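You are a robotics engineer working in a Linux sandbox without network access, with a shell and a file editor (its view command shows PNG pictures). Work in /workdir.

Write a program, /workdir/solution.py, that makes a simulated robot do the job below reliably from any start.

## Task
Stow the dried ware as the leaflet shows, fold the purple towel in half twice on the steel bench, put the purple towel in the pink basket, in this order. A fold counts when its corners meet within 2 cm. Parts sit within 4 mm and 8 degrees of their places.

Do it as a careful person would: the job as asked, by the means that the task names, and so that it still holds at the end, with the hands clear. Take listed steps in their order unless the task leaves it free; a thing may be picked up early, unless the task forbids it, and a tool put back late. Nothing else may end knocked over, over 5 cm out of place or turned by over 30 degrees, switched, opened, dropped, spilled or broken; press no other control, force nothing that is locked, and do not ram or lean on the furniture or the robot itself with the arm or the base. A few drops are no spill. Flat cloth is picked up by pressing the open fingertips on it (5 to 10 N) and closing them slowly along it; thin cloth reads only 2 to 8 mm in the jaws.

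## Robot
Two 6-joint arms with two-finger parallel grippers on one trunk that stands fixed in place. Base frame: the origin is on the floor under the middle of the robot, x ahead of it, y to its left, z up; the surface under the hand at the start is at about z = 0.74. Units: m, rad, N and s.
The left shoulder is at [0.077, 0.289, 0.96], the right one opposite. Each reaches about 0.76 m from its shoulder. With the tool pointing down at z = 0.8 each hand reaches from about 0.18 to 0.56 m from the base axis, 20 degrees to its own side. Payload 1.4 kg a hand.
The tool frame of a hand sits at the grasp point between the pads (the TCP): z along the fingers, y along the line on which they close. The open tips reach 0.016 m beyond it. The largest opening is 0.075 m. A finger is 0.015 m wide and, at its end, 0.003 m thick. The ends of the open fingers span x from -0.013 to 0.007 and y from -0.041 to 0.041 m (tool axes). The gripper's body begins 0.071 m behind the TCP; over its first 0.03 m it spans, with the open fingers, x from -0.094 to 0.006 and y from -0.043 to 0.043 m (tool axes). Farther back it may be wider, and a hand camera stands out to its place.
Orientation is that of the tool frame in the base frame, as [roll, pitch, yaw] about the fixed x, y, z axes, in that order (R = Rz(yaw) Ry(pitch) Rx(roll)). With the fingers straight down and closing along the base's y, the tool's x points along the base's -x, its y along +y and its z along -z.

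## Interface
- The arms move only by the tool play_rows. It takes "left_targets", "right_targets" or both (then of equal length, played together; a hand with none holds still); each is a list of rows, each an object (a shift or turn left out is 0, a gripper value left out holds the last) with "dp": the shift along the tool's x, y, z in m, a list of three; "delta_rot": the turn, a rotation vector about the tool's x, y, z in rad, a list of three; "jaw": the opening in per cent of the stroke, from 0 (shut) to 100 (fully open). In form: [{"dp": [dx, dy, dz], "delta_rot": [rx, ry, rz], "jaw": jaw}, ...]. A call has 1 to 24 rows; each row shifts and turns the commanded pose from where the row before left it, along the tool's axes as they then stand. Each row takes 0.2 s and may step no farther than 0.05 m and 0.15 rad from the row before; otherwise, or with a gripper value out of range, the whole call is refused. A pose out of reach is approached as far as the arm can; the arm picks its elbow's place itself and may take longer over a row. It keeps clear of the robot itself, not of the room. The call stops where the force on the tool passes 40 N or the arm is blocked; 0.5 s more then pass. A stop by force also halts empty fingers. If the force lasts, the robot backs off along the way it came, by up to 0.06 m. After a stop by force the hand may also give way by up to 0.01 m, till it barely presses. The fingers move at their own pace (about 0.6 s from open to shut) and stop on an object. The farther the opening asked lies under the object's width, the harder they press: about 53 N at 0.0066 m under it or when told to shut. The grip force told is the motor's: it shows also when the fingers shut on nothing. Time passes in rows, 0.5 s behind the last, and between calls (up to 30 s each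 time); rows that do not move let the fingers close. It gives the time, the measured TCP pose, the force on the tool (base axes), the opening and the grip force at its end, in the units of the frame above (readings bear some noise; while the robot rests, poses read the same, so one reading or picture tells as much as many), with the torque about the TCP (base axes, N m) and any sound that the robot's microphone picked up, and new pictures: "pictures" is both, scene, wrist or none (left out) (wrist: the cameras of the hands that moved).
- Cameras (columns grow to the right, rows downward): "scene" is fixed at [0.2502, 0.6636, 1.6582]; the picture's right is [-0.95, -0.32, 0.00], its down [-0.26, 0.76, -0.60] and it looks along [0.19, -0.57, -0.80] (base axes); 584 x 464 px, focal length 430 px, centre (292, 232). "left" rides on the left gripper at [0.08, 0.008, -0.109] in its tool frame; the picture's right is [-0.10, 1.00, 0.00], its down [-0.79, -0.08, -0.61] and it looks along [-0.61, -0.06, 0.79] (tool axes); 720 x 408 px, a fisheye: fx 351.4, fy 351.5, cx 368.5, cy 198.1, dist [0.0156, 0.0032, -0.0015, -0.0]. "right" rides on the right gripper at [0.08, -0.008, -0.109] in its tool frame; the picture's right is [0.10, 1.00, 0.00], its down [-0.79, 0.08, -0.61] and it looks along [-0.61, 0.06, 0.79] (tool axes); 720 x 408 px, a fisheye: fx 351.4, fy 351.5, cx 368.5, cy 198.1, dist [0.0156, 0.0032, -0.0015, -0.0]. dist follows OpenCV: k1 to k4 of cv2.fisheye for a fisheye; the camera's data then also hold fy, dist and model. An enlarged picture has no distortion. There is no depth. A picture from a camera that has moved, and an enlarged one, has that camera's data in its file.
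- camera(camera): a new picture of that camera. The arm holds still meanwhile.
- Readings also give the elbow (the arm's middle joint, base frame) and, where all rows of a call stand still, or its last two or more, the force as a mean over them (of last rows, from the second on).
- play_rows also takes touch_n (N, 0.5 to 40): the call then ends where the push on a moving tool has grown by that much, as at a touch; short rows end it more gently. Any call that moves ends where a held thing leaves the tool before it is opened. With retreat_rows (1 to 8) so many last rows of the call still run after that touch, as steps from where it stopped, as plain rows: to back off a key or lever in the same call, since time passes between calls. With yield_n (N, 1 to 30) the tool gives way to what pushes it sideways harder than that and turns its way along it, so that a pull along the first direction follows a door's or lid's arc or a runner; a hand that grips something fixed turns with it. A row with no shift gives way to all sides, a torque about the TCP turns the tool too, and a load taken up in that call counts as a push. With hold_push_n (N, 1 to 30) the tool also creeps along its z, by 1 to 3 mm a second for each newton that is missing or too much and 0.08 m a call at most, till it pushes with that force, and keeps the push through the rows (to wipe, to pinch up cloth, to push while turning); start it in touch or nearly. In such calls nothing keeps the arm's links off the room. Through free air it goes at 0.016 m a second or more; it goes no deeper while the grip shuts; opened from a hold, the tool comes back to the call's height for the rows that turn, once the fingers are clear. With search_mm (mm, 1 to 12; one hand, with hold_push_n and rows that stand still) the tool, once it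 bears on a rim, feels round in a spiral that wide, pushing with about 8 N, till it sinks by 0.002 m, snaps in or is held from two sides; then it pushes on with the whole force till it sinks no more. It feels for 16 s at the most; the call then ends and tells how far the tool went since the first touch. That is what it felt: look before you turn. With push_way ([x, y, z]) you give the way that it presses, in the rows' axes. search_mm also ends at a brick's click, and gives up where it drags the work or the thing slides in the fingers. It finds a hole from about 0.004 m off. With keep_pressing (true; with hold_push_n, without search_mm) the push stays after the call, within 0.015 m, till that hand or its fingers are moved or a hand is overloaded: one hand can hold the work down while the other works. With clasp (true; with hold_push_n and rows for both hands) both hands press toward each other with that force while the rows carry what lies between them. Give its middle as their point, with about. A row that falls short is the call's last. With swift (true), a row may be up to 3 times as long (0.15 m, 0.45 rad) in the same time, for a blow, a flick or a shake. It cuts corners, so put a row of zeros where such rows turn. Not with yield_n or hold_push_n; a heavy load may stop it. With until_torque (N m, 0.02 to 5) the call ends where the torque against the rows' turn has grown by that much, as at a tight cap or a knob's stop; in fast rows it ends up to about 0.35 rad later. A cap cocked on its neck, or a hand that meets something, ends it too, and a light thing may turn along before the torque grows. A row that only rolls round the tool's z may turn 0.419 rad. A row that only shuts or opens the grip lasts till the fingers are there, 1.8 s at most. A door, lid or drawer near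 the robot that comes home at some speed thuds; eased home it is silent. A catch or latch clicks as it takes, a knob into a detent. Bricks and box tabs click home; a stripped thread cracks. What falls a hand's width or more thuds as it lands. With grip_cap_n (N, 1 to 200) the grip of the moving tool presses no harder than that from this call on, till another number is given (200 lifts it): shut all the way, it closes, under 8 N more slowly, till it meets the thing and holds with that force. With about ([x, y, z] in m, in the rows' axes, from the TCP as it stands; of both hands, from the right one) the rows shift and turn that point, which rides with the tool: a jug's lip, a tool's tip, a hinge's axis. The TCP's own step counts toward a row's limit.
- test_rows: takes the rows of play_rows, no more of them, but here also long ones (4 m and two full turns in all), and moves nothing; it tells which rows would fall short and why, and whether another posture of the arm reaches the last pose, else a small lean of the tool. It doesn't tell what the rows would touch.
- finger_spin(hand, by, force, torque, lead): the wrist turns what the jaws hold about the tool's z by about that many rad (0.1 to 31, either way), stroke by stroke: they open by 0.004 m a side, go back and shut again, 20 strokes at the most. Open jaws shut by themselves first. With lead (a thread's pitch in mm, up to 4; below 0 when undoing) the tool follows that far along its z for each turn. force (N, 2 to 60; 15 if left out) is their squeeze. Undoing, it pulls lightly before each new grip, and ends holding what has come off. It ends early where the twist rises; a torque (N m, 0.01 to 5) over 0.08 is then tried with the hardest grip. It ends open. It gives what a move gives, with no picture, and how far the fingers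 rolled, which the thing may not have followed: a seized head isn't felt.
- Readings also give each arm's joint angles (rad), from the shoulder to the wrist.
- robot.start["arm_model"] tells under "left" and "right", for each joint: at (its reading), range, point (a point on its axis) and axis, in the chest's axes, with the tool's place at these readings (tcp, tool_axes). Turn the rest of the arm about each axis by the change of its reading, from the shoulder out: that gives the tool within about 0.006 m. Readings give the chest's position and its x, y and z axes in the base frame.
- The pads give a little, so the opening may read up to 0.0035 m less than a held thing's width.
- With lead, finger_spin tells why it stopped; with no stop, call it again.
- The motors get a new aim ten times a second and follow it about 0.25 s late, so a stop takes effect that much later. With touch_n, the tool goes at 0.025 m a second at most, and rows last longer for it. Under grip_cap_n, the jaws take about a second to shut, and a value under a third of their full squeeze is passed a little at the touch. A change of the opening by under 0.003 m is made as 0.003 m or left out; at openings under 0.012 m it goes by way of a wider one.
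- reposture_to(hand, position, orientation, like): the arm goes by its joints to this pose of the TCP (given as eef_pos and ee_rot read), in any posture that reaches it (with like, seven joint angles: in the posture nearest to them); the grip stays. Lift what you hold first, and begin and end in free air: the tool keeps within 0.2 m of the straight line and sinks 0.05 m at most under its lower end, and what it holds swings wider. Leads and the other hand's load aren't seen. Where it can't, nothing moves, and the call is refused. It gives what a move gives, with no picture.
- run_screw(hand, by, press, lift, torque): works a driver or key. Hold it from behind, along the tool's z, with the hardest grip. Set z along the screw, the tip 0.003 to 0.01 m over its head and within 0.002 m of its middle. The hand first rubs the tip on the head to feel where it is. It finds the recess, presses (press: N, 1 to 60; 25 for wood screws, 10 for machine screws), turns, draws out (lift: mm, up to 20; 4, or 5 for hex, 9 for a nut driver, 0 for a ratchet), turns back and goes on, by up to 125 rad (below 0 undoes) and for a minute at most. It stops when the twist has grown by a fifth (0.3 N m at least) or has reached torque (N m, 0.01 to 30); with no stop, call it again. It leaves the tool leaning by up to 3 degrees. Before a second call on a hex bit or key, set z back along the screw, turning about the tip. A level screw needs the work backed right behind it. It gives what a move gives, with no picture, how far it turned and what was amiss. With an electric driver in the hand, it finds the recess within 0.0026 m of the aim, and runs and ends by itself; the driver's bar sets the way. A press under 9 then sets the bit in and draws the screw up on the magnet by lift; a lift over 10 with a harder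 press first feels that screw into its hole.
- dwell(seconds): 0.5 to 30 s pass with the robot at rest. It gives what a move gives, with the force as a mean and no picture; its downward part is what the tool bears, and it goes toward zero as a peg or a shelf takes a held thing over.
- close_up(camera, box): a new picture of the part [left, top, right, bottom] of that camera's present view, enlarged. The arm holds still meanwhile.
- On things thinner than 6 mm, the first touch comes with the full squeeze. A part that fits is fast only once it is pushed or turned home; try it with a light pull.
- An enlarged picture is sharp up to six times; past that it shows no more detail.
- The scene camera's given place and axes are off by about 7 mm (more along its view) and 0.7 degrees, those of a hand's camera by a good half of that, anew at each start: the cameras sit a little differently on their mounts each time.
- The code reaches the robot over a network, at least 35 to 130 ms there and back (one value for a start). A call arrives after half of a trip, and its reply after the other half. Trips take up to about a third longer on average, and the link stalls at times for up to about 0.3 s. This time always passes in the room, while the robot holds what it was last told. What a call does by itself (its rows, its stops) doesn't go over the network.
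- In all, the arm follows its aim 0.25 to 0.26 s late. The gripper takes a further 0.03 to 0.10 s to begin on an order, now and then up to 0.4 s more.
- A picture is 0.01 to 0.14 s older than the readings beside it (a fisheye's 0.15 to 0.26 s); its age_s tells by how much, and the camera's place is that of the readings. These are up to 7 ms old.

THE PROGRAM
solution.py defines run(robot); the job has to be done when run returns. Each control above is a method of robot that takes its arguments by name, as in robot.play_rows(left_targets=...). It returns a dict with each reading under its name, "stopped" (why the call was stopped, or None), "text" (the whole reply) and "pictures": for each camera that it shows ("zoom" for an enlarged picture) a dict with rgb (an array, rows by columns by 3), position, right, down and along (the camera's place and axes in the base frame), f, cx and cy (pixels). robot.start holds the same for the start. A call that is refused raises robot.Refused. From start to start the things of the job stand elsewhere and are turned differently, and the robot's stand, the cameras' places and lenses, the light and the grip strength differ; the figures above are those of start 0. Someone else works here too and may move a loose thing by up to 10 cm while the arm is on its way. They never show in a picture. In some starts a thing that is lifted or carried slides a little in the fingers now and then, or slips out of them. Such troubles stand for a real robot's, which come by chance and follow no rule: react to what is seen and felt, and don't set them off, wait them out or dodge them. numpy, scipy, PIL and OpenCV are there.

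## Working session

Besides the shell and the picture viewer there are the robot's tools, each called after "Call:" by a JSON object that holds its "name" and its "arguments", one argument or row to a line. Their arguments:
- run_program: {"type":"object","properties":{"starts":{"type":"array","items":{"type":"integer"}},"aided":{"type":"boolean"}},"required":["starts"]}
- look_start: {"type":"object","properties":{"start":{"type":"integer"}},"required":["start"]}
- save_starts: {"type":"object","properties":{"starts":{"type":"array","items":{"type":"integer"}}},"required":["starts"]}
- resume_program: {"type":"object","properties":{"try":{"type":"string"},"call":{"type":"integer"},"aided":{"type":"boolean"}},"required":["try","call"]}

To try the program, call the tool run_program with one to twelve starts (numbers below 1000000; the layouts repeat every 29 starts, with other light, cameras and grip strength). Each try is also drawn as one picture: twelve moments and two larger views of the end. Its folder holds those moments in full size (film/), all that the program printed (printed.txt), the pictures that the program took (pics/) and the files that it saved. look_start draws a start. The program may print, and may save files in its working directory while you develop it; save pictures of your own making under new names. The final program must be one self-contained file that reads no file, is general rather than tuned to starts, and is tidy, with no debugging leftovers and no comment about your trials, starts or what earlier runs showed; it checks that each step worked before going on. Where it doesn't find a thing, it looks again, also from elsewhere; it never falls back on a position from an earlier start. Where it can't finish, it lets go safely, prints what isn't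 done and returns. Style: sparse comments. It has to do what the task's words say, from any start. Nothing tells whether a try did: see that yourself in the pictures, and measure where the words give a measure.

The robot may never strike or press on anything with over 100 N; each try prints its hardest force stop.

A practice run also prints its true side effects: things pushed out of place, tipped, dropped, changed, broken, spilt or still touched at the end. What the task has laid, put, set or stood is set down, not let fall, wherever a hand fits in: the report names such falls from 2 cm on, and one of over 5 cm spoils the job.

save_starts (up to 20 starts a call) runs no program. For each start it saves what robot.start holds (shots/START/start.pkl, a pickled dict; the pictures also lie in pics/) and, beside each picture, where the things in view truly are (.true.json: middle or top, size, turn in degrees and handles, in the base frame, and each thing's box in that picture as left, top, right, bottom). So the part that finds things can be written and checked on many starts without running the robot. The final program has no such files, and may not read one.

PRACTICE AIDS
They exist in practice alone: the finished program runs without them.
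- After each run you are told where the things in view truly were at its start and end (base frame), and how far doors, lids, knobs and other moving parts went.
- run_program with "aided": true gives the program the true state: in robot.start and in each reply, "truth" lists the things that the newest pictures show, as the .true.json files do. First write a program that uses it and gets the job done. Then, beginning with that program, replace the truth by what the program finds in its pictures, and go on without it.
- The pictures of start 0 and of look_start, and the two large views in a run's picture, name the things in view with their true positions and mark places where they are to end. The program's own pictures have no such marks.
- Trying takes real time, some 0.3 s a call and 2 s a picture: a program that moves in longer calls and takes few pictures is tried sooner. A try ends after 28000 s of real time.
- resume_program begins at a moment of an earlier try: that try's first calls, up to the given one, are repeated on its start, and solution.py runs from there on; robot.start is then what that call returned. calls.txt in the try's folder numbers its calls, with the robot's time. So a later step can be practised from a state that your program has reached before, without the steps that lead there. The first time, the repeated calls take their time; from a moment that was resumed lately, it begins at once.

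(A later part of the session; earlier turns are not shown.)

```bash
cd /workdir; cat src/g_shape.py src/h_main.py; cat e6.py e8.py m6.sh mk.sh tune.py t2.sh l4.sh
```

```text
SIDE = 0.275
AHEAD, ASIDE = vec(1, 0, 0), vec(0, 1, 0)


def pink(rgb):
    r, g, b = np.moveaxis(cv2.GaussianBlur(rgb, (0, 0), 1).astype(np.float32) + 4, -1, 0)
    return cv2.morphologyEx(((r > 1.35 * g) & (r > 1.1 * b) & (b > 0.95 * g) & (r > 45)).astype(np.uint8), cv2.MORPH_OPEN, np.ones((3, 3))) > 0


def straight(points):
    """The middle of some points, the direction from the first to the last, and how far they stray from that line."""
    middle = points.mean(0)
    way = np.linalg.svd(points - middle, full_matrices=False)[2][0]
    return middle, way * np.sign(way @ (points[-1] - points[0])), np.abs(np.cross(points - middle, way)[:, 2]).max()


def crossing(a, way_a, b, way_b):
    return a + way_a * np.cross(b - a, way_b)[2] / (np.cross(way_a, way_b)[2] + 1e-12)


class Corner:
    """A corner of an outline, with the edges that leave it clockwise and anticlockwise."""

    def __init__(self, shape, index):
        (a, self.back, stray_a), (b, self.forth, stray_b) = (
            straight(shape.outline.take(index + s * np.arange(5, 29), 0, mode="wrap")) for s in (-1, 1))
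        self.index, self.p = index, crossing(a, self.back, b, self.forth)
        self.angle = np.degrees(np.arccos(np.clip(self.back @ self.forth, -1, 1)))
        self.blunt = np.linalg.norm(shape.outline - self.p, axis=1).min()
        self.stray = max(stray_a, stray_b)
        self.raised = (np.linalg.norm(shape.disputed - self.p, axis=1) < 0.025).sum() * Shape.CELL ** 2 / 0.05
        self.doubt = abs(self.angle - 90) / 40 + (self.blunt + self.stray + self.raised) / 0.012


class Shape:
    """The patch of a colour on a level: what some pictures show in that colour, and none in another."""

    CELL, HALF = 0.001, 300

    def __init__(self, views, around, colour=purple, z=BENCH + 0.003):
        self.origin = at(around, z) - self.HALF * self.CELL * vec(1, 1, 0)
        cells = self.places(np.dstack(np.indices((2 * self.HALF,) * 2)))
        yes, no = np.zeros((2, *cells.shape[:2]), bool)
        for view in views:
            u = view.project(cells)
            seen = view.sees(u) & (sample(view.room, u) > 0)
            coloured = sample(colour(view.rgb).astype(np.float32), u) > 0.5
            yes, no = yes | (seen & coloured), no | (seen & ~coloured)
        patch = cv2.morphologyEx((yes & ~no).astype(np.uint8), cv2.MORPH_CLOSE, np.ones((3, 3)))
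        outline = max(cv2.findContours(patch, cv2.RETR_EXTERNAL, cv2.CHAIN_APPROX_NONE)[0], key=cv2.contourArea, default=None)
        self.area = 0.0 if outline is None else cv2.contourArea(outline) * self.CELL ** 2
        if self.area < 0.001:
            raise Again("it is not in view")
        filled = cv2.drawContours(np.zeros_like(patch), [outline], 0, 1, -1)
        self.middle = self.places(np.argwhere(filled).mean(0))
        self.disputed = self.places(np.argwhere(yes & no & (filled == 0)))
        outline = ndimage.gaussian_filter1d(outline[:, 0, ::-1].astype(float), 1.5, axis=0, mode="wrap")
        length = np.r_[0, np.linalg.norm(np.diff(outline, axis=0), axis=1).cumsum()]
        outline = np.c_[[np.interp(np.arange(0, length[-1]), length, v) for v in outline.T]].T
        self.sure = ndimage.maximum_filter(no, 5)[tuple(outline.round().astype(int).T)]
        self.outline = self.places(outline)

    def places(self, cells):
        return self.origin + self.CELL * cells @ np.eye(3)[:2]

    def corners(self):
        """The outline's outward corners, anticlockwise."""
        before, after = (unit(np.roll(self.outline, 22 * s, 0) - np.roll(self.outline, 3 * s, 0)) for s in (1, -1))
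        bend = np.arctan2(np.cross(after, before)[:, 2], -(before * after).sum(1))
        peaks = (bend > 0.8) & (bend == ndimage.maximum_filter1d(bend, 31, mode="wrap"))
        peaks &= ndimage.minimum_filter1d(self.sure, 45, mode="wrap")
        return [Corner(self, i) for i in np.flatnonzero(peaks)]

    def box(self):
        """The middle, axes and sides (the longer first) of the least rectangle around it."""
        middle, sides, angle = cv2.minAreaRect(self.outline[:, :2].astype(np.float32))
        return at(middle, BENCH), about(UP, angle + 90 * (sides[0] < sides[1])), np.sort(sides)[::-1]


STEPS = (("stacking the basins and bowls", Stacking), ("hanging the ladles", Hanging),
         ("folding the towel and putting it in the basket", Folding))


def surveyed(body):
    for swing in (0, 12, -12):
        with suppress(Again):
            room = Room(body)
            room.survey(swing)
            return room
    raise GiveUp("the stand and the ware were not found")


def clear_hands(room):
    job = Job(room)
    for arm in sorted(room.body.arms, key=lambda arm: arm.p[2]):
        if arm.p[2] < 0.86:
            job.withdraw(arm)
        with suppress(Again):
            job.park(arm, jaw=OPEN)


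def run(robot):
    body, room, steps = Robot(robot), None, list(STEPS)
    try:
        room = surveyed(body)
        while steps:
            steps[0][1](room).run()
            steps.pop(0)
        print("Done: the ware is stowed, and the towel lies folded in the basket.")
    except (GiveUp, Again) as why:
        print(f"Stopped, because {why}. Not done: {'; '.join(name for name, _ in steps)}.")
    if room:
        clear_hands(room)
def run(robot):
  robot=Tape(robot); TUNE.update(F); TUNE.update(X); robot.last=robot.start
  try:
    room=resumed(robot,'/workdir/runs/%s/room.ck'%CK); b=room.body; log(X)
    robot.start=pickle.load(open('/workdir/runs/%s/tape.pkl'%CK,'rb'))[0]
    Folding(room).run()
  except (Again,GiveUp) as e: log('END',e)
  finally: robot.save(); pickle.dump(SHOTS,open('shots.pkl','wb'))
def run(robot):
  robot=Tape(robot); T0=time.time(); TUNE.update(F); V=variant(CK); TUNE.update(X['v'][V%len(X['v'])]); log(V,X['v'][V%len(X['v'])])
  try:
    b=Robot(robot); room=surveyed(b)
    for c in robot.calls: towel(c[2],room)
    room.sxy=STANDXY[0]
    quick(room); b.dwell(); checkpoint('room',robot,room)
    Folding(room).run()
  except (Again,GiveUp) as e: log('END',e,b.reply['text'][b.reply['text'].find('hand out')-6:][:200])
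  finally: log('wall',time.time()-T0,'cpu',time.process_time()); robot.save(); pickle.dump(SHOTS,open('shots.pkl','wb'))
#!/bin/bash
# m6.sh 058_start1 'dict(zoom=1)'
cat tune.py > /tmp/e.py; echo "CK='$1'; X=dict($2)" >> /tmp/e.py; cat ${3:-e6.py} >> /tmp/e.py; ./mk.sh /tmp/e.py
#!/bin/bash
# dev build: core + dev helpers + e.py
cat src/[a-h]_*.py src/dev.py ${1:-e.py} > solution.py; python3 -m py_compile solution.py
F=dict(zoom=0,tries=10,over=.008,lane=.009,back=.005,x1=(.010,.018),y1=.0045,z1=.009,tip=10,arc=((-108,76,0),(-62,70,.3),(-25,49,.6),(-3,27,.8),(9,11,1),(17,0,1)),margin=.014,roll=64,roll2=52,z=.0062,z2=.015,out=.0095,adv=.006,al=.062,rest=.019,ze=.023,short=.0,k=.8,dx=0,al3=.045,o2=(.006,.019),o3=(.007,.020),more=.007,bite2=.015,bite4=.023,free=.012)
#!/bin/bash
n=${1:-$(ls runs | tail -1 | cut -c1-3)}
for d in $(for x in runs/${n}_*; do echo "$(head -1 $x/log.txt | cut -d' ' -f1) $x"; done | sort -n | cut -d' ' -f2); do echo "== ${d:5} $(head -1 $d/log.txt | cut -c1-70)"; sed -n '/ far \[/,$p;/END/p' $d/log.txt | grep -E "${2:-GAPS|REL (gap|end|depth|far)|CYC (bef|aft)|AGAIN|END|slide| len }" | sed -e 's/^ *//' -e 's/GAPS //' -e 's/REL //' -e 's/CYC //' -e 's/^far \[.*\] \([0-9.]* [0-9.]* len\)/far \1/' | cut -c1-130; done; date
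#!/bin/bash
# l4.sh cols width top bottom : zooms of the last run, cropped
d=$(ls -d runs/* | tail -1); echo $d; cat $d/log.txt | sed -e 's/^ *//' -e 's/REL //' | cut -c1-150; python3 - $d $@ <<'G'
import sys,glob,cv2
from mont import mont
d=sys.argv[1]; a=[float(x) for x in sys.argv[2:]]+[3,380,0,1][len(sys.argv)-2:]
fs=sorted(glob.glob(d+'/pics/*zoom.png')); ims=[]; w=int(a[1])
for f in fs:
    im=cv2.imread(f); im=(255*(im/255.)**.7).astype('uint8'); im=cv2.resize(im,(w,int(w*im.shape[0]/im.shape[1])),interpolation=cv2.INTER_AREA)
    im=cv2.copyMakeBorder(im,0,w,0,0,cv2.BORDER_CONSTANT)[:w]; ims.append(im[int(a[2]*w):int(a[3]*w)])
if ims: cv2.imwrite('v/a.png',mont(ims,int(a[0]),1,labels=[f[-12:-9] for f in fs]))
G
date
```

```bash
cd /workdir; cat src/a_core.py src/b_arm.py src/dev.py
```

```text
"""Stows the ware on its stand, folds the towel twice and puts it in the basket."""
from contextlib import suppress
from itertools import product

import cv2
import numpy as np
from scipy import ndimage
from scipy.optimize import least_squares
from scipy.spatial.transform import Rotation

BENCH = 0.74
TIP = 0.016
OPEN = 0.075
BOWLS, LADLES = 6, 3
UP = np.array([0.0, 0.0, 1.0])


class GiveUp(Exception):
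    """A step cannot be finished."""


    """An attempt went wrong; it may work after a new look."""


def vec(*a):
    return np.array(a, float)


def at(p, z):
    return vec(p[0], p[1], z)


def unit(v):
    v = np.asarray(v, float)
    return v / (np.linalg.norm(v, axis=-1, keepdims=True) + 1e-12)


def dist(a, b):
    return float(np.hypot(a[0] - b[0], a[1] - b[1]))


def heading(deg):
    return vec(np.cos(np.radians(deg)), np.sin(np.radians(deg)), 0)


def bearing(v):
    return float(np.degrees(np.arctan2(v[1], v[0])))


def wrap(deg):
    return (deg + 180) % 360 - 180


def turn(v):
    return cv2.Rodrigues(np.asarray(v, float).reshape(3, 1))[0]


def turn_of(R):
    return Rotation.from_matrix(R).as_rotvec()


def about(axis, deg):
    return turn(unit(axis) * np.radians(deg))


def tool(az=0.0, tilt=0.0, roll=0.0):
    """Tool axes: fingers leaning by tilt from straight down toward az, then rolled."""
    return about(UP, az) @ about((0, 1, 0), -tilt) @ about(UP, roll) @ np.diag([-1.0, 1.0, -1.0])


class Chain:
    """An arm's geometry; angles are the six real joints."""

    AXIS_AT = np.array([[0.06, 0, 0], [0.08, 0, 0], [0.08, 0, 0.264],
                        [0.325, 0, 0.324], [0.399, 0, 0.324], [0.434, 0, 0.324]])
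    TCP_AT = vec(0.5653, 0, 0.28)
    TCP_AXES = np.array([[0, 0, 1.0], [0, 1, 0], [-1, 0, 0]])
    ZERO = vec(0, 0, np.pi / 2, 0, np.pi / 2, 0)
    MASSES = ((1.3, vec(0.08, 0, 0.13)), (0.9, vec(0.2, 0, 0.315)), (0.45, vec(0.38, 0, 0.35)),
              (0.4, vec(0.42, 0, 0.325)), (0.7, vec(0.49, 0, 0.31)))

    def __init__(self, side, start):
        self.sign = s = 1 if side == "left" else -1
        self.origin = np.round(start["chest position"], 3) + vec(0, 0.3 * s, 0)
        self.axes = np.array([[0, 0, -s], [0, 1, 0], [0, 1, 0], [0, 1, 0], [0, 0, s], [-s, 0, 0]], float)
        self.range = np.delete(np.array(start["arm_model"][side]["range"]), 2, axis=0)

    def frames(self, q):
        R, t, out = np.eye(3), self.origin, []
        for point, axis, angle in zip(self.AXIS_AT, self.axes, q - self.ZERO):
            r = turn(axis * angle)
            t, R = t + R @ (point - r @ point), R @ r
            out.append((t, R))
        return out

    def pose(self, q):
        t, R = self.frames(q)[-1]
        return t + R @ self.TCP_AT, R @ self.TCP_AXES

    def load(self, q, burden=0.0):
        """Torque of the arm's weight and a mass in its hand at each joint."""
        frames, torque = self.frames(q), np.zeros(6)
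        mass, moment = burden, burden * (frames[5][0] + frames[5][1] @ self.TCP_AT)
        for i in range(5, 0, -1):
            (t, R), (m, centre) = frames[i], self.MASSES[i - 1]
            mass, moment = mass + m, moment + m * (t + R @ centre)
            lever, axis = moment - mass * (t + R @ self.AXIS_AT[i]), R @ self.axes[i]
            torque[i] = 9.81 * (axis[1] * lever[0] - axis[0] * lever[1])
        return torque

    def solve(self, p, R):
        """Joint angles for a pose, and how far (rad) the elbow is from straight; below 0: out of reach."""
        w = p - 0.1663 * R[:, 2] - 0.044 * R[:, 0] - self.origin - self.AXIS_AT[0]
        az = np.arctan2(w[1], w[0])
        out, side = vec(np.cos(az), np.sin(az), 0), vec(-np.sin(az), np.cos(az), 0)
        z = R[:, 2]
        yaw, pitch = np.arcsin(np.clip(z @ side, -1, 1)), np.arctan2(-z[2], z @ out)
        r, h = w @ out - 0.074 * np.cos(pitch) - 0.02, w[2] + 0.074 * np.sin(pitch)
        a, b, d = 0.264, 0.2522, np.hypot(r, h)
        shoulder = np.pi / 2 - np.arctan2(h, r) - np.arccos(np.clip((a * a + d * d - b * b) / (2 * a * d), -1, 1))
        elbow = np.pi + 0.2402 - np.arccos(np.clip((a * a + b * b - d * d) / (2 * a * b), -1, 1))
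        x0 = -(out * np.sin(pitch) + UP * np.cos(pitch))
        roll = np.arctan2(R[:, 0] @ np.cross(z, x0), R[:, 0] @ x0)
        q = vec(-self.sign * az, shoulder, elbow, pitch - shoulder - elbow + np.pi / 2,
                np.pi / 2 + self.sign * yaw, -self.sign * roll)
        return q, 12 * (a + b - d)


class Camera:
    """A picture with the place and axes (right, down, along) it was taken from."""

    def __init__(self, data, p=None, R=None):
        self.data, self.rgb = data, data["rgb"]
        self.p = np.array(data["position"], float) if p is None else p
        if R is None:
            u, _, v = np.linalg.svd(np.c_[data["right"], data["down"], data["along"]])
            R = u @ v
        self.R = R
        self.f = vec(data["f"], data.get("fy", data["f"]))
        self.centre = vec(data["cx"], data["cy"])
        self.dist = data.get("dist")
        self.size = vec(*self.rgb.shape[1::-1])
        self.room = np.ones(self.rgb.shape[:2], np.float32)

    def _bend(self, t):
        k, t2 = self.dist, t * t
        return t * (1 + t2 * (k[0] + t2 * (k[1] + t2 * (k[2] + t2 * k[3]))))

    def project(self, points):
        d = (np.asarray(points, float) - self.p) @ self.R
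        if self.dist is None:
            return self.centre + self.f * d[..., :2] / np.maximum(d[..., 2:], 1e-4)
        r = np.hypot(d[..., :1], d[..., 1:2]) + 1e-12
        return self.centre + self.f * d[..., :2] / r * self._bend(np.arctan2(r, d[..., 2:]))

    def rays(self, pixels):
        m = (np.asarray(pixels, float) - self.centre) / self.f
        if self.dist is None:
            return unit(np.concatenate([m, np.ones_like(m[..., :1])], -1)) @ self.R.T
        t = r = np.hypot(m[..., :1], m[..., 1:]) + 1e-12
        for _ in range(6):
            t = t + r - self._bend(t)
        return np.concatenate([m / r * np.sin(t), np.cos(t)], -1) @ self.R.T

    def on_level(self, pixels, z):
        d = self.rays(pixels)
        return self.p + d * ((z - self.p[2]) / np.minimum(d[..., 2:], -1e-3))

    def sees(self, pixels, margin=3):
        return np.all((pixels > margin) & (pixels < self.size - margin), axis=-1)


def sample(image, pixels):
    flat = np.asarray(pixels, np.float32).reshape(-1, 2)
    grid = np.r_[flat, np.zeros((-len(flat) % 512 or 512, 2), np.float32)].reshape(-1, 512, 2) - 0.5
    out = cv2.remap(image, grid[..., 0], grid[..., 1], cv2.INTER_LINEAR, borderMode=cv2.BORDER_REPLICATE)
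    return out.reshape((-1,) + image.shape[2:])[:len(flat)].reshape(np.shape(pixels)[:-1] + image.shape[2:])


class Arm:
    """One arm. All poses given to it and read from it are true ones, by its calibration."""

    # Joint offsets, shift and lean of the foot, shift and turn of the camera on its mount, sag per N m.
    MEAN = np.radians(np.r_[0, -0.4, np.zeros(8), -0.7, np.zeros(6), 0.075, 0.14, 0.45])
    SPREAD = np.r_[[0.01, 0.017, 0.017, 0.05, 0.04, 0.06], [0.015] * 3, [0.005] * 2, [0.004] * 3, [0.005] * 3,
                   np.radians([0.03, 0.06, 0.2])]

    def __init__(self, robot, side):
        self.robot, self.side = robot, side
        self.chain = Chain(side, robot.start)
        self.sign = self.chain.sign
        self.foot = self.chain.origin + Chain.AXIS_AT[0]
        self.x, self.mean, self.spread = self.MEAN.copy(), self.MEAN, self.SPREAD
        self.slack = np.zeros(6)
        self.burden = 0.0
        self.reply = robot.start
        self.aim = self.read_pose()
        cam = Camera(robot.start["pictures"][side])
        self.mount = self.aim[1].T @ (cam.p - self.aim[0]), self.aim[1].T @ cam.R

    def read_pose(self):
        return (np.array(self.reply[self.side + "_eef_pos"], float),
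                Rotation.from_euler("xyz", self.reply[self.side + "_ee_rot"]).as_matrix())

    @property
    def q(self):
        return np.delete(np.array(self.reply[self.side + "_joint angles"], float), 2)

    @property
    def gap(self):
        return self.reply[self.side + "_finger_gap"]

    @property
    def force(self):
        return np.array(self.reply[self.side + "_force"], float)

    @property
    def pose(self):
        return self.true_pose(self.q)

    @property
    def p(self):
        return self.pose[0]

    @property
    def R(self):
        return self.pose[1]

    def bent(self, load, slack):
        return self.x[:6] + np.r_[0, self.x[17:20], 0, 0] * load + slack

    def lean(self):
        return turn(np.r_[self.x[9:11], 0])

    def placed(self, p, R):
        """From the chain's frame to the room."""
        lean = self.lean()
        return self.foot + self.x[6:9] + (p - self.foot) @ lean.T, lean @ R

    def true_pose(self, q):
        return self.placed(*self.chain.pose(q + self.bent(self.chain.load(q, self.burden), self.slack)))

    def camera_in_hand(self):
        return self.mount[0] + self.x[11:14], turn(self.x[14:17]) @ self.mount[1]

    def solve(self, p, R):
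        """Motor angles for a true pose, and the room (rad) left to the limits."""
        lean = self.lean()
        q, stretch = self.chain.solve(self.foot + (p - self.foot - self.x[6:9]) @ lean, lean.T @ R)
        q = q - self.bent(self.chain.load(q, self.burden), self.slack)
        return q, min((q - self.chain.range[:, 0]).min(), (self.chain.range[:, 1] - q).min(), stretch)

    def spare(self, p, R):
        return self.solve(p, R)[1]

    def goal(self):
        """The true pose that the present command stands for."""
        return self.true_pose(self.chain.solve(*self.aim)[0])

    def azimuth(self, p):
        return bearing(np.asarray(p, float)[:2] - self.foot[:2])

    def leaned(self, p, R, spare=0.03):
        """The pose, leaned outward no more than its reach needs."""
        axis = np.cross(heading(self.azimuth(p)), UP)
        for lean in range(0, 50, 2):
            if self.spare(p, about(axis, lean) @ R) > spare:
                return p, about(axis, lean) @ R
        raise Again(f"the {self.side} hand cannot reach {np.round(p, 3)}")

    def midway(self, a, b):
        """The pose halfway between two, turned the way round that the wrist can go."""
        return (a[0] + b[0]) / 2, self.true_pose((self.solve(*a)[0] + self.solve(*b)[0]) / 2)[1]

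    def row_to(self, aim, jaw=None):
        (p0, R0), (p1, R1) = self.aim, aim
        self.aim = aim
        row = {"dp": (R0.T @ (p1 - p0)).tolist(), "delta_rot": turn_of(R0.T @ R1).tolist()}
        if jaw is not None:
            row["jaw"] = float(np.clip(jaw / OPEN * 100, 0, 100))
        return row


def steps_between(a, b, step, angle):
    return max(1, int(np.ceil(max(np.linalg.norm(b[0] - a[0]) / step,
                                  np.linalg.norm(turn_of(a[1].T @ b[1])) / angle) - 1e-6)))


def blend(a, b, t):
    return a[0] + (b[0] - a[0]) * t, a[1] @ turn(turn_of(a[1].T @ b[1]) * t)


class Robot:
    """Both arms; plays paths of true poses."""

    def __init__(self, robot):
        self.robot = robot
        self.left, self.right = self.arms = Arm(robot, "left"), Arm(robot, "right")
        self.reply = robot.start

    def take(self, reply):
        self.reply = self.left.reply = self.right.reply = reply
        return reply

    def play(self, rows, **options):
        """rows: {arm: list}. Tells whether it ended at a touch that was asked for; other stops raise Again."""
        count = len(next(iter(rows.values())))
        size = int(np.ceil(count / np.ceil(count / 24)))
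        for i in range(0, count, size):
            try:
                reply = self.take(self.robot.play_rows(
                    **{arm.side + "_targets": r[i:i + size] for arm, r in rows.items()}, **options))
                stopped = reply["stopped"] or ("out of reach" if "hand out of reach" in reply["text"] else None)
            except self.robot.Refused as why:
                stopped = f"refused: {why}"
            if stopped:
                for arm in rows:
                    arm.aim = arm.read_pose()
                if "as much as was asked" in stopped:
                    return True
                raise Again(stopped)
        for arm in rows:
            if "hold_push_n" in options or np.linalg.norm(arm.read_pose()[0] - arm.aim[0]) > 0.02:
                arm.aim = arm.read_pose()
        return False

    def aims(self, paths, step, angle):
        """Commands along paths {arm: [(p, R), ...]} of equal length; R None keeps the axes."""
        now, aims = {arm: arm.goal() for arm in paths}, []
        for legs in zip(*paths.values()):
            to = {arm: (np.asarray(p, float), now[arm][1] if R is None else R) for arm, (p, R) in zip(paths, legs)}
            stages = [to]
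            if any(np.linalg.norm(turn_of(now[arm][1].T @ to[arm][1])) > 1.6 for arm in paths):
                stages = [{arm: arm.midway(now[arm], to[arm]) for arm in paths}, to]
            for to in stages:
                n = max(steps_between(now[arm], to[arm], step, angle) for arm in paths)
                aims += [{arm: arm.chain.pose(arm.solve(*arm.leaned(*blend(now[arm], to[arm], (i + 1) / n)))[0])
                          for arm in paths} for i in range(n)]
                now = to
        return aims

    def can(self, paths):
        """Whether the arms can follow these paths without meeting the trunk or each other."""
        kept = {arm: arm.aim for arm in paths}
        try:
            aims = self.aims(paths, 0.035, 0.12)
            aims = aims[::-1][::int(np.ceil(len(aims) / 24))][::-1]
            rows = {arm.side + "_targets": [arm.row_to(aim[arm]) for aim in aims] for arm in paths}
            return "fall short" not in self.robot.test_rows(**rows)["text"]
        except (Again, self.robot.Refused):
            return False
        finally:
            for arm in paths:
                arm.aim = kept[arm]

    def move(self, paths, step=0.035, angle=0.12, jaw=None, rest=0, **options):
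        rows = {arm: [] for arm in paths}
        for aims in self.aims(paths, step, angle):
            n = max(steps_between(arm.aim, aim, 0.049, 0.147) for arm, aim in aims.items())
            for arm, aim in aims.items():
                rows[arm] += [arm.row_to(blend(arm.aim, aim, 1 / (n - i)), jaw) for i in range(n)]
        for arm in paths:
            rows[arm] += [{}] * rest
        return self.play(rows, **options)

    def go(self, arm, p, R=None, **options):
        return self.move({arm: [(p, R)]}, **options)

    def shift(self, arm, by, **options):
        return self.go(arm, arm.goal()[0] + by, **options)

    def trim(self, arm, p, R, within=0.001, tries=3):
        """Corrects the command till the soft joints have brought the hand to a pose."""
        for _ in range(tries):
            (at_p, at_R), (aim_p, aim_R) = arm.pose, arm.goal()
            if np.linalg.norm(p - at_p) < within and np.linalg.norm(turn_of(R @ at_R.T)) < 0.02:
                break
            self.go(arm, aim_p + p - at_p, R @ at_R.T @ aim_R, step=0.01, rest=1)

    def grip(self, arms, gap, rows=1, by=0 * UP, **options):
        """Brings the jaws to a gap, in so many even rows, while the hands shift by a little."""
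        return self.play({arm: [arm.row_to((arm.aim[0] + arm.aim[1] @ arm.R.T @ by / rows, arm.aim[1]), g)
                                for g in np.linspace(arm.gap, gap, rows + 1)[1:]] for arm in arms}, **options)

    def anchor(self, arms):
        """Pressing shifts the robot's own command by an unknown amount; in free air, this sets it anew."""
        for arm in arms:
            with suppress(self.robot.Refused):
                self.take(self.robot.reposture_to(
                    hand=arm.side, position=arm.aim[0].tolist(), like=self.reply[arm.side + "_joint angles"],
                    orientation=Rotation.from_matrix(arm.aim[1]).as_euler("xyz").tolist()))

    def dwell(self, seconds=0.5):
        return self.take(self.robot.dwell(seconds=seconds))

import pickle, os, time
np.set_printoptions(precision=4,suppress=True,linewidth=200)
LOGF=open('log.txt','w')
def log(*a):
    print(*a,file=LOGF,flush=True)
def state(b,tag='',arms=None):
    for a in arms or b.arms:
        p,R=a.pose; g=a.goal()
        log('%6.1f'%b.reply['time_s'],tag,a.side[0],p,'err',np.round((p-g[0])*1000,1),np.round(np.degrees(turn_of(R@g[1].T)),1),'F',a.force,'gap',a.gap,b.reply[a.side+'_grip_force'],b.reply['stopped'] or '')
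def things(rep,name): return [t for t in rep.get('truth',[]) if name in t['name']]
class Tape:
    "records every call, so that a run can be replayed offline"
    def __init__(s,robot): s.r=robot; s.start=robot.start; s.calls=[]; s.Refused=robot.Refused; s.truth={}
    def __getattr__(s,name):
        def f(**k):
            r=getattr(s.r,name)(**k); s.calls.append((name,k,dict(r,pictures={c:dict(p,rgb=None) for c,p in r.get('pictures',{}).items()}))); s.last=r
            if r.get('stopped'): log('   STOP',name,r['stopped'])
            return r
        return f
    def save(s): pickle.dump((s.start,s.calls),open('tape.pkl','wb'))
def szoom(robot,P,w):
    c=Camera(robot.start['pictures']['scene'])
    u,v=c.project(P); w=w*c.f[0]/np.linalg.norm(P-c.p); h=w*464/584
    u=np.clip(u,w/2,584-w/2); v=np.clip(v,h/2,464-h/2)
    return robot.close_up(camera='scene',box=[int(u-w/2),int(v-h/2),int(u+w/2),int(v+h/2)])
def wzoom(room,view,P,w):
    u,v=view.project(P); h=min(w,400); u=np.clip(u,w/2,720-w/2); v=np.clip(v,h/2,408-h/2)
    return View(room.robot.close_up(camera=view.arm.side,box=[int(u-w/2),int(v-h/2),int(u+w/2),int(v+h/2)])['pictures']['zoom'],view.arm)
def report(room):
    for a in room.body.arms:
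        log(a.side,'off',np.degrees(a.x[:6]).round(2),'foot',(a.x[6:9]*1e3).round(1),np.degrees(a.x[9:11]).round(2),'mount',(a.x[11:14]*1e3).round(1),np.degrees(a.x[14:17]).round(2),'sag',np.degrees(a.x[17:]).round(2))
    log(' '.join(v.arm.side[0]+':'+''.join(t.kind.name[0] for t in v.marks) for v in room.views))
    log([(t.kind.name,*np.round(t.p[:2]*1e3).astype(int).tolist()) for t in room.things])
STANDXY=[]
def tr(rep,kind,near):
    for t in things(rep,'stand'): STANDXY[:]=[vec(*t['centre'][:2],.74)+(0,.1247,0)]
    T=things(rep,{'bowl':'bowl','small basin':'small nest','large basin':'large nest'}[kind.name])
    if T and STANDXY:
        T=sorted(T,key=lambda t:np.linalg.norm(vec(*t['centre'])-near-(0,0,.2)) if dist(t['centre'],near)<.12 else 9)[:1]
        log('   TRUE',[(np.round((vec(*t['centre'])-STANDXY[0])*1e3,1).tolist(),t['tilt']) for t in T])

def tru(rep,last=2):
    for t in things(rep,'stand'): STANDXY[:]=[vec(*t['centre'][:2],.74)+(0,.1247,0)]
    T=[t for t in rep.get('truth',[]) if ('bowl' in t['name'] or 'basin' in t['name']) and STANDXY and dist(t['centre'],STANDXY[0])<.03]
    T.sort(key=lambda t:t['centre'][2]+(-.02 if 'large' in t['name'] else -.01 if 'small' in t['name'] else 0))
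    return ' '.join('%s(%.0f %.0f %.0f|%d,%.0f)'%(t['name'][0].upper(),*((vec(*t['centre'])-STANDXY[0])*1e3-(0,0,t['size'][2]*500)),t['tilt'],(t['yaw']+11.25)%22.5-11.25) for t in T[-last:])
def checkpoint(name,robot,obj):
    room=obj if isinstance(obj,Room) else obj.room; r=room.robot
    room.robot=room.body.robot=room.body.left.robot=room.body.right.robot=None
    for v in room.views: v.shed()
    import types,sys
    class P(pickle.Pickler):
        def persistent_id(s,o):
            if isinstance(o,(type,Kind)):
                for k,v in G.items():
                    if v is o: return k
    P(open(name+'.ck','wb')).dump(obj); log('checkpoint',name,len(robot.calls))
    room.robot=room.body.robot=room.body.left.robot=room.body.right.robot=r
def restore(path,robot):
    class U(pickle.Unpickler):
        def persistent_load(s,k): return G[k]
    obj=U(open(path,'rb')).load(); room=obj if isinstance(obj,Room) else obj.room
    room.robot=room.body.robot=room.body.left.robot=room.body.right.robot=robot
    return obj
G=globals()
def lnear(rep,p):
    T=things(rep,'ladle'); return min(T,key=lambda t:np.linalg.norm(vec(*t['centre'])-p)) if T else None
def ltru(rep,p):
    t=lnear(rep,p); return t and '(%.0f %.0f %.0f) yaw %d tilt %d'%(*(vec(*t['centre'])*1e3),t['yaw'],t['tilt'])
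LCENTRE=vec(.09,0,.009)
def lerr(rep,l):
    t=lnear(rep,l.point(*LCENTRE))
    return t and 'err%s yaw %d/%d tilt %d/%.0f'%(((l.point(*LCENTRE)-t['centre'])*1e3).round(0),t['yaw'],bearing(l.R[:,0]),t['tilt'],np.degrees(np.arccos((l.R@CUP_AXES)[2,2])))
def htru(rep):
    for t in things(rep,'stand'): STANDXY[:]=[vec(*t['centre'][:2],.74)+(0,.1247,0)]
    return ' '.join('(%.0f %.0f %.0f|%d,%d)'%(*((vec(*t['centre'])-STANDXY[0])*1e3),t['yaw'],t['tilt']) for t in things(rep,'ladle') if t['centre'][2]>.82)
def variant(tag):
    i=0
    while True:
        try: os.mkdir('/workdir/var/%s_%d'%(tag,i)); return i
        except FileExistsError: i+=1
def towel(rep,room):
    for t in things(rep,'stand'): STANDXY[:]=[vec(*t['centre'][:2],.74)+(0,.1242,0)]
    T=things(rep,'towel')
    if T: return np.array(T[0]['own_corners'])+at(room.stand.p-STANDXY[0],0),T[0]
    return None,None
def tlog(tag,rep,room):
    c,t=towel(rep,room)
    log('%6.1f'%room.body.reply['time_s'],tag,t and ' | '.join('%.0f %.0f %.0f'%tuple((p-(0,0,.74))*1e3) for p in c)+' open %.2f top %.0f'%(t['lies_open'],(t['top_z']-.74)*1e3),'gap',*['%.1f'%(a.gap*1e3) for a in room.body.arms]); return c
def resumed(robot,path):
    room=restore(path,robot); b=room.body; b.take(robot.start)
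    for a in b.arms: a.aim=a.read_pose()
    STANDXY[:]=[room.sxy]; return room
def tipzoom(room,arm,w=260,name=None):
    cam=Camera(dict(rgb=np.zeros((408,720,3)),f=351.4,cx=360,cy=204,dist=[.0156,.0032,-.0015,0]),*arm.camera_in_hand()); u,v=cam.project(vec(0,0,.012))
    return room.robot.close_up(camera=arm.side,box=[int(u-w/2),int(max(0,v-w/2)),int(u+w/2),int(max(0,v-w/2)+w)])
TUNE={}; SHOTS=[]
def keep(tag,job,views,shape):
    c=tlog(tag,job.room.robot.last,job.room) if tag=='see' else towel(job.room.robot.last,job.room)[0]
    if tag=='see' and c is not None: log('   GAPS',gaps(c))
    SHOTS.append([dict(tag=tag,data=dict(v.data,rgb=cv2.imencode('.png',v.rgb)[1]),p=v.p,R=v.R,hand=v.hand,gap=v.gap,truth=c,around=shape.middle) for v in views])
def gaps(c):
    d=np.linalg.norm((c[:,None]-c)[...,:2],axis=2)
    return ' '.join('%s%s(%.0f %.0f %.0f)'%('ABCD'[i],'ABCD'[j],*((c[j]-c[i])*1e3)) for i in range(4) for j in range(i+1,4) if d[i,j]<.07)
def rel(tag,p,job,way,across,which):
    c=towel(job.room.robot.last,job.room)[0]
    if c is not None: log('   REL',tag,' '.join('%s(%.0f %.0f %.0f)'%(k,(c['ABCD'.index(k)]-p)@way*1e3,(c['ABCD'.index(k)]-p)@across*1e3,(c['ABCD'.index(k)][2]-.74)*1e3) for k in which))
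def own(job,facing):
    c,t=towel(job.room.robot.last,job.room); R=about(UP,-facing-90)
    return t and ' '.join('%s(%.0f %.0f %.0f)'%('ABCD'[j],*(R@(c[j]-c[0])*1e3)) for j in (1,2,3))+' top %.0f MAX %.0f'%((t['top_z']-.74)*1e3,np.linalg.norm(c[:,None]-c,axis=2).max()*1e3)
def peek(job,arm,P,az,tilt,distance=.16,w=150):
    "a close side view of a place"
    p,R=job.room.vantage(arm,P,tool(az,tilt),distance,28)
    job.travel(arm,p,R,.86,jaw=OPEN,rest=3); v=job.room.snap(arm); u=v.project(P); h=w
    x,y=np.clip(u[0],w/2,720-w/2),np.clip(u[1],h/2,408-h/2)
    return job.room.robot.close_up(camera=arm.side,box=[int(x-w/2),int(y-h/2),int(x+w/2),int(y+h/2)])
def ytru(rep,thing):
    T=[t for t in rep.get('truth',[]) if ('bowl' in t['name'] or 'basin' in t['name'])]
    if not T or thing.kind is LADLE: return ''
    t=min(T,key=lambda t:np.linalg.norm(vec(*t['centre'])-thing.point(0,0,.027)))
    return 'yawerr %.1f'%((t['yaw']-bearing(thing.R[:,0])+11.25)%22.5-11.25)
def quick(room):
    "clears the left tray without looking"
    st=Stacking(room); b=room.body; arm=b.left; st.park(b.right); st.look_at_ring(arm,24,-90)
    for i,t in enumerate(sorted([t for t in room.all_of(BOWL) if t.p[1]>room.stand.p[1]],key=lambda t:dist(t.p,room.stand.p))):
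      seat=at(room.stand.p,BENCH+.012+.012*i); high=BENCH+.08+.012*i
      for k in range(3):
       try:
        for _ in range(3):
            p,R=pinch_pose(t,*st.plan(arm,t,seat))
            st.travel(arm,p-.03*R[:,2]+.03*UP,R,.88,jaw=AJAR+.008,rest=2); old=t.p; t=st.relocate(room.look(arm),t)
            if dist(old,t.p)<.01: break
        p,R=pinch_pose(t,*st.plan(arm,t,seat))
        b.move({arm:[(p-.02*R[:,2],R),(p,R)]},step=.015,rest=1); b.grip([arm],0,3)
        held=(BOWL,R.T@(t.p-p),R.T@t.R); room.forget(t); arm.burden=.2
        first=st.holding(arm,held,at(t.p,high)); spin=st.best_spin(arm,held,seat,high); last=st.holding(arm,held,at(seat,high),spin)
        b.move({arm:[first,last,st.holding(arm,held,seat+.006*UP,spin)]},step=.03,rest=1)
        b.grip([arm],.016,1); arm.burden=0; b.move({arm:[(arm.goal()[0]-.025*arm.R[:,2],None),(arm.goal()[0]-.03*arm.R[:,2]+.04*UP,None)]},step=.02)
        break
       except Again as e:
        log('quick',e); st.withdraw(arm); b.anchor([arm])
        if t not in room.things: break
    st.park(arm)
def trayerr(job):
    T=[t for t in things(job.room.robot.last,'tray') if t['centre'][1]>.1]
    if T and STANDXY:
        t=T[0]; p=vec(*t['centre'])+at(job.room.stand.p-STANDXY[0],0); a=np.radians(t['yaw']+90)
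        log('   REL rim err %.1f yaw %d/%.1f at %.0f'%((job.rim-(p[1]-.155+(job.far-.12-p[0])*a))*1e3,t['yaw']+90,bearing(job.tray.R[:,0]),(t['centre'][1]-STANDXY[0][1])*1e3-266.5))
```

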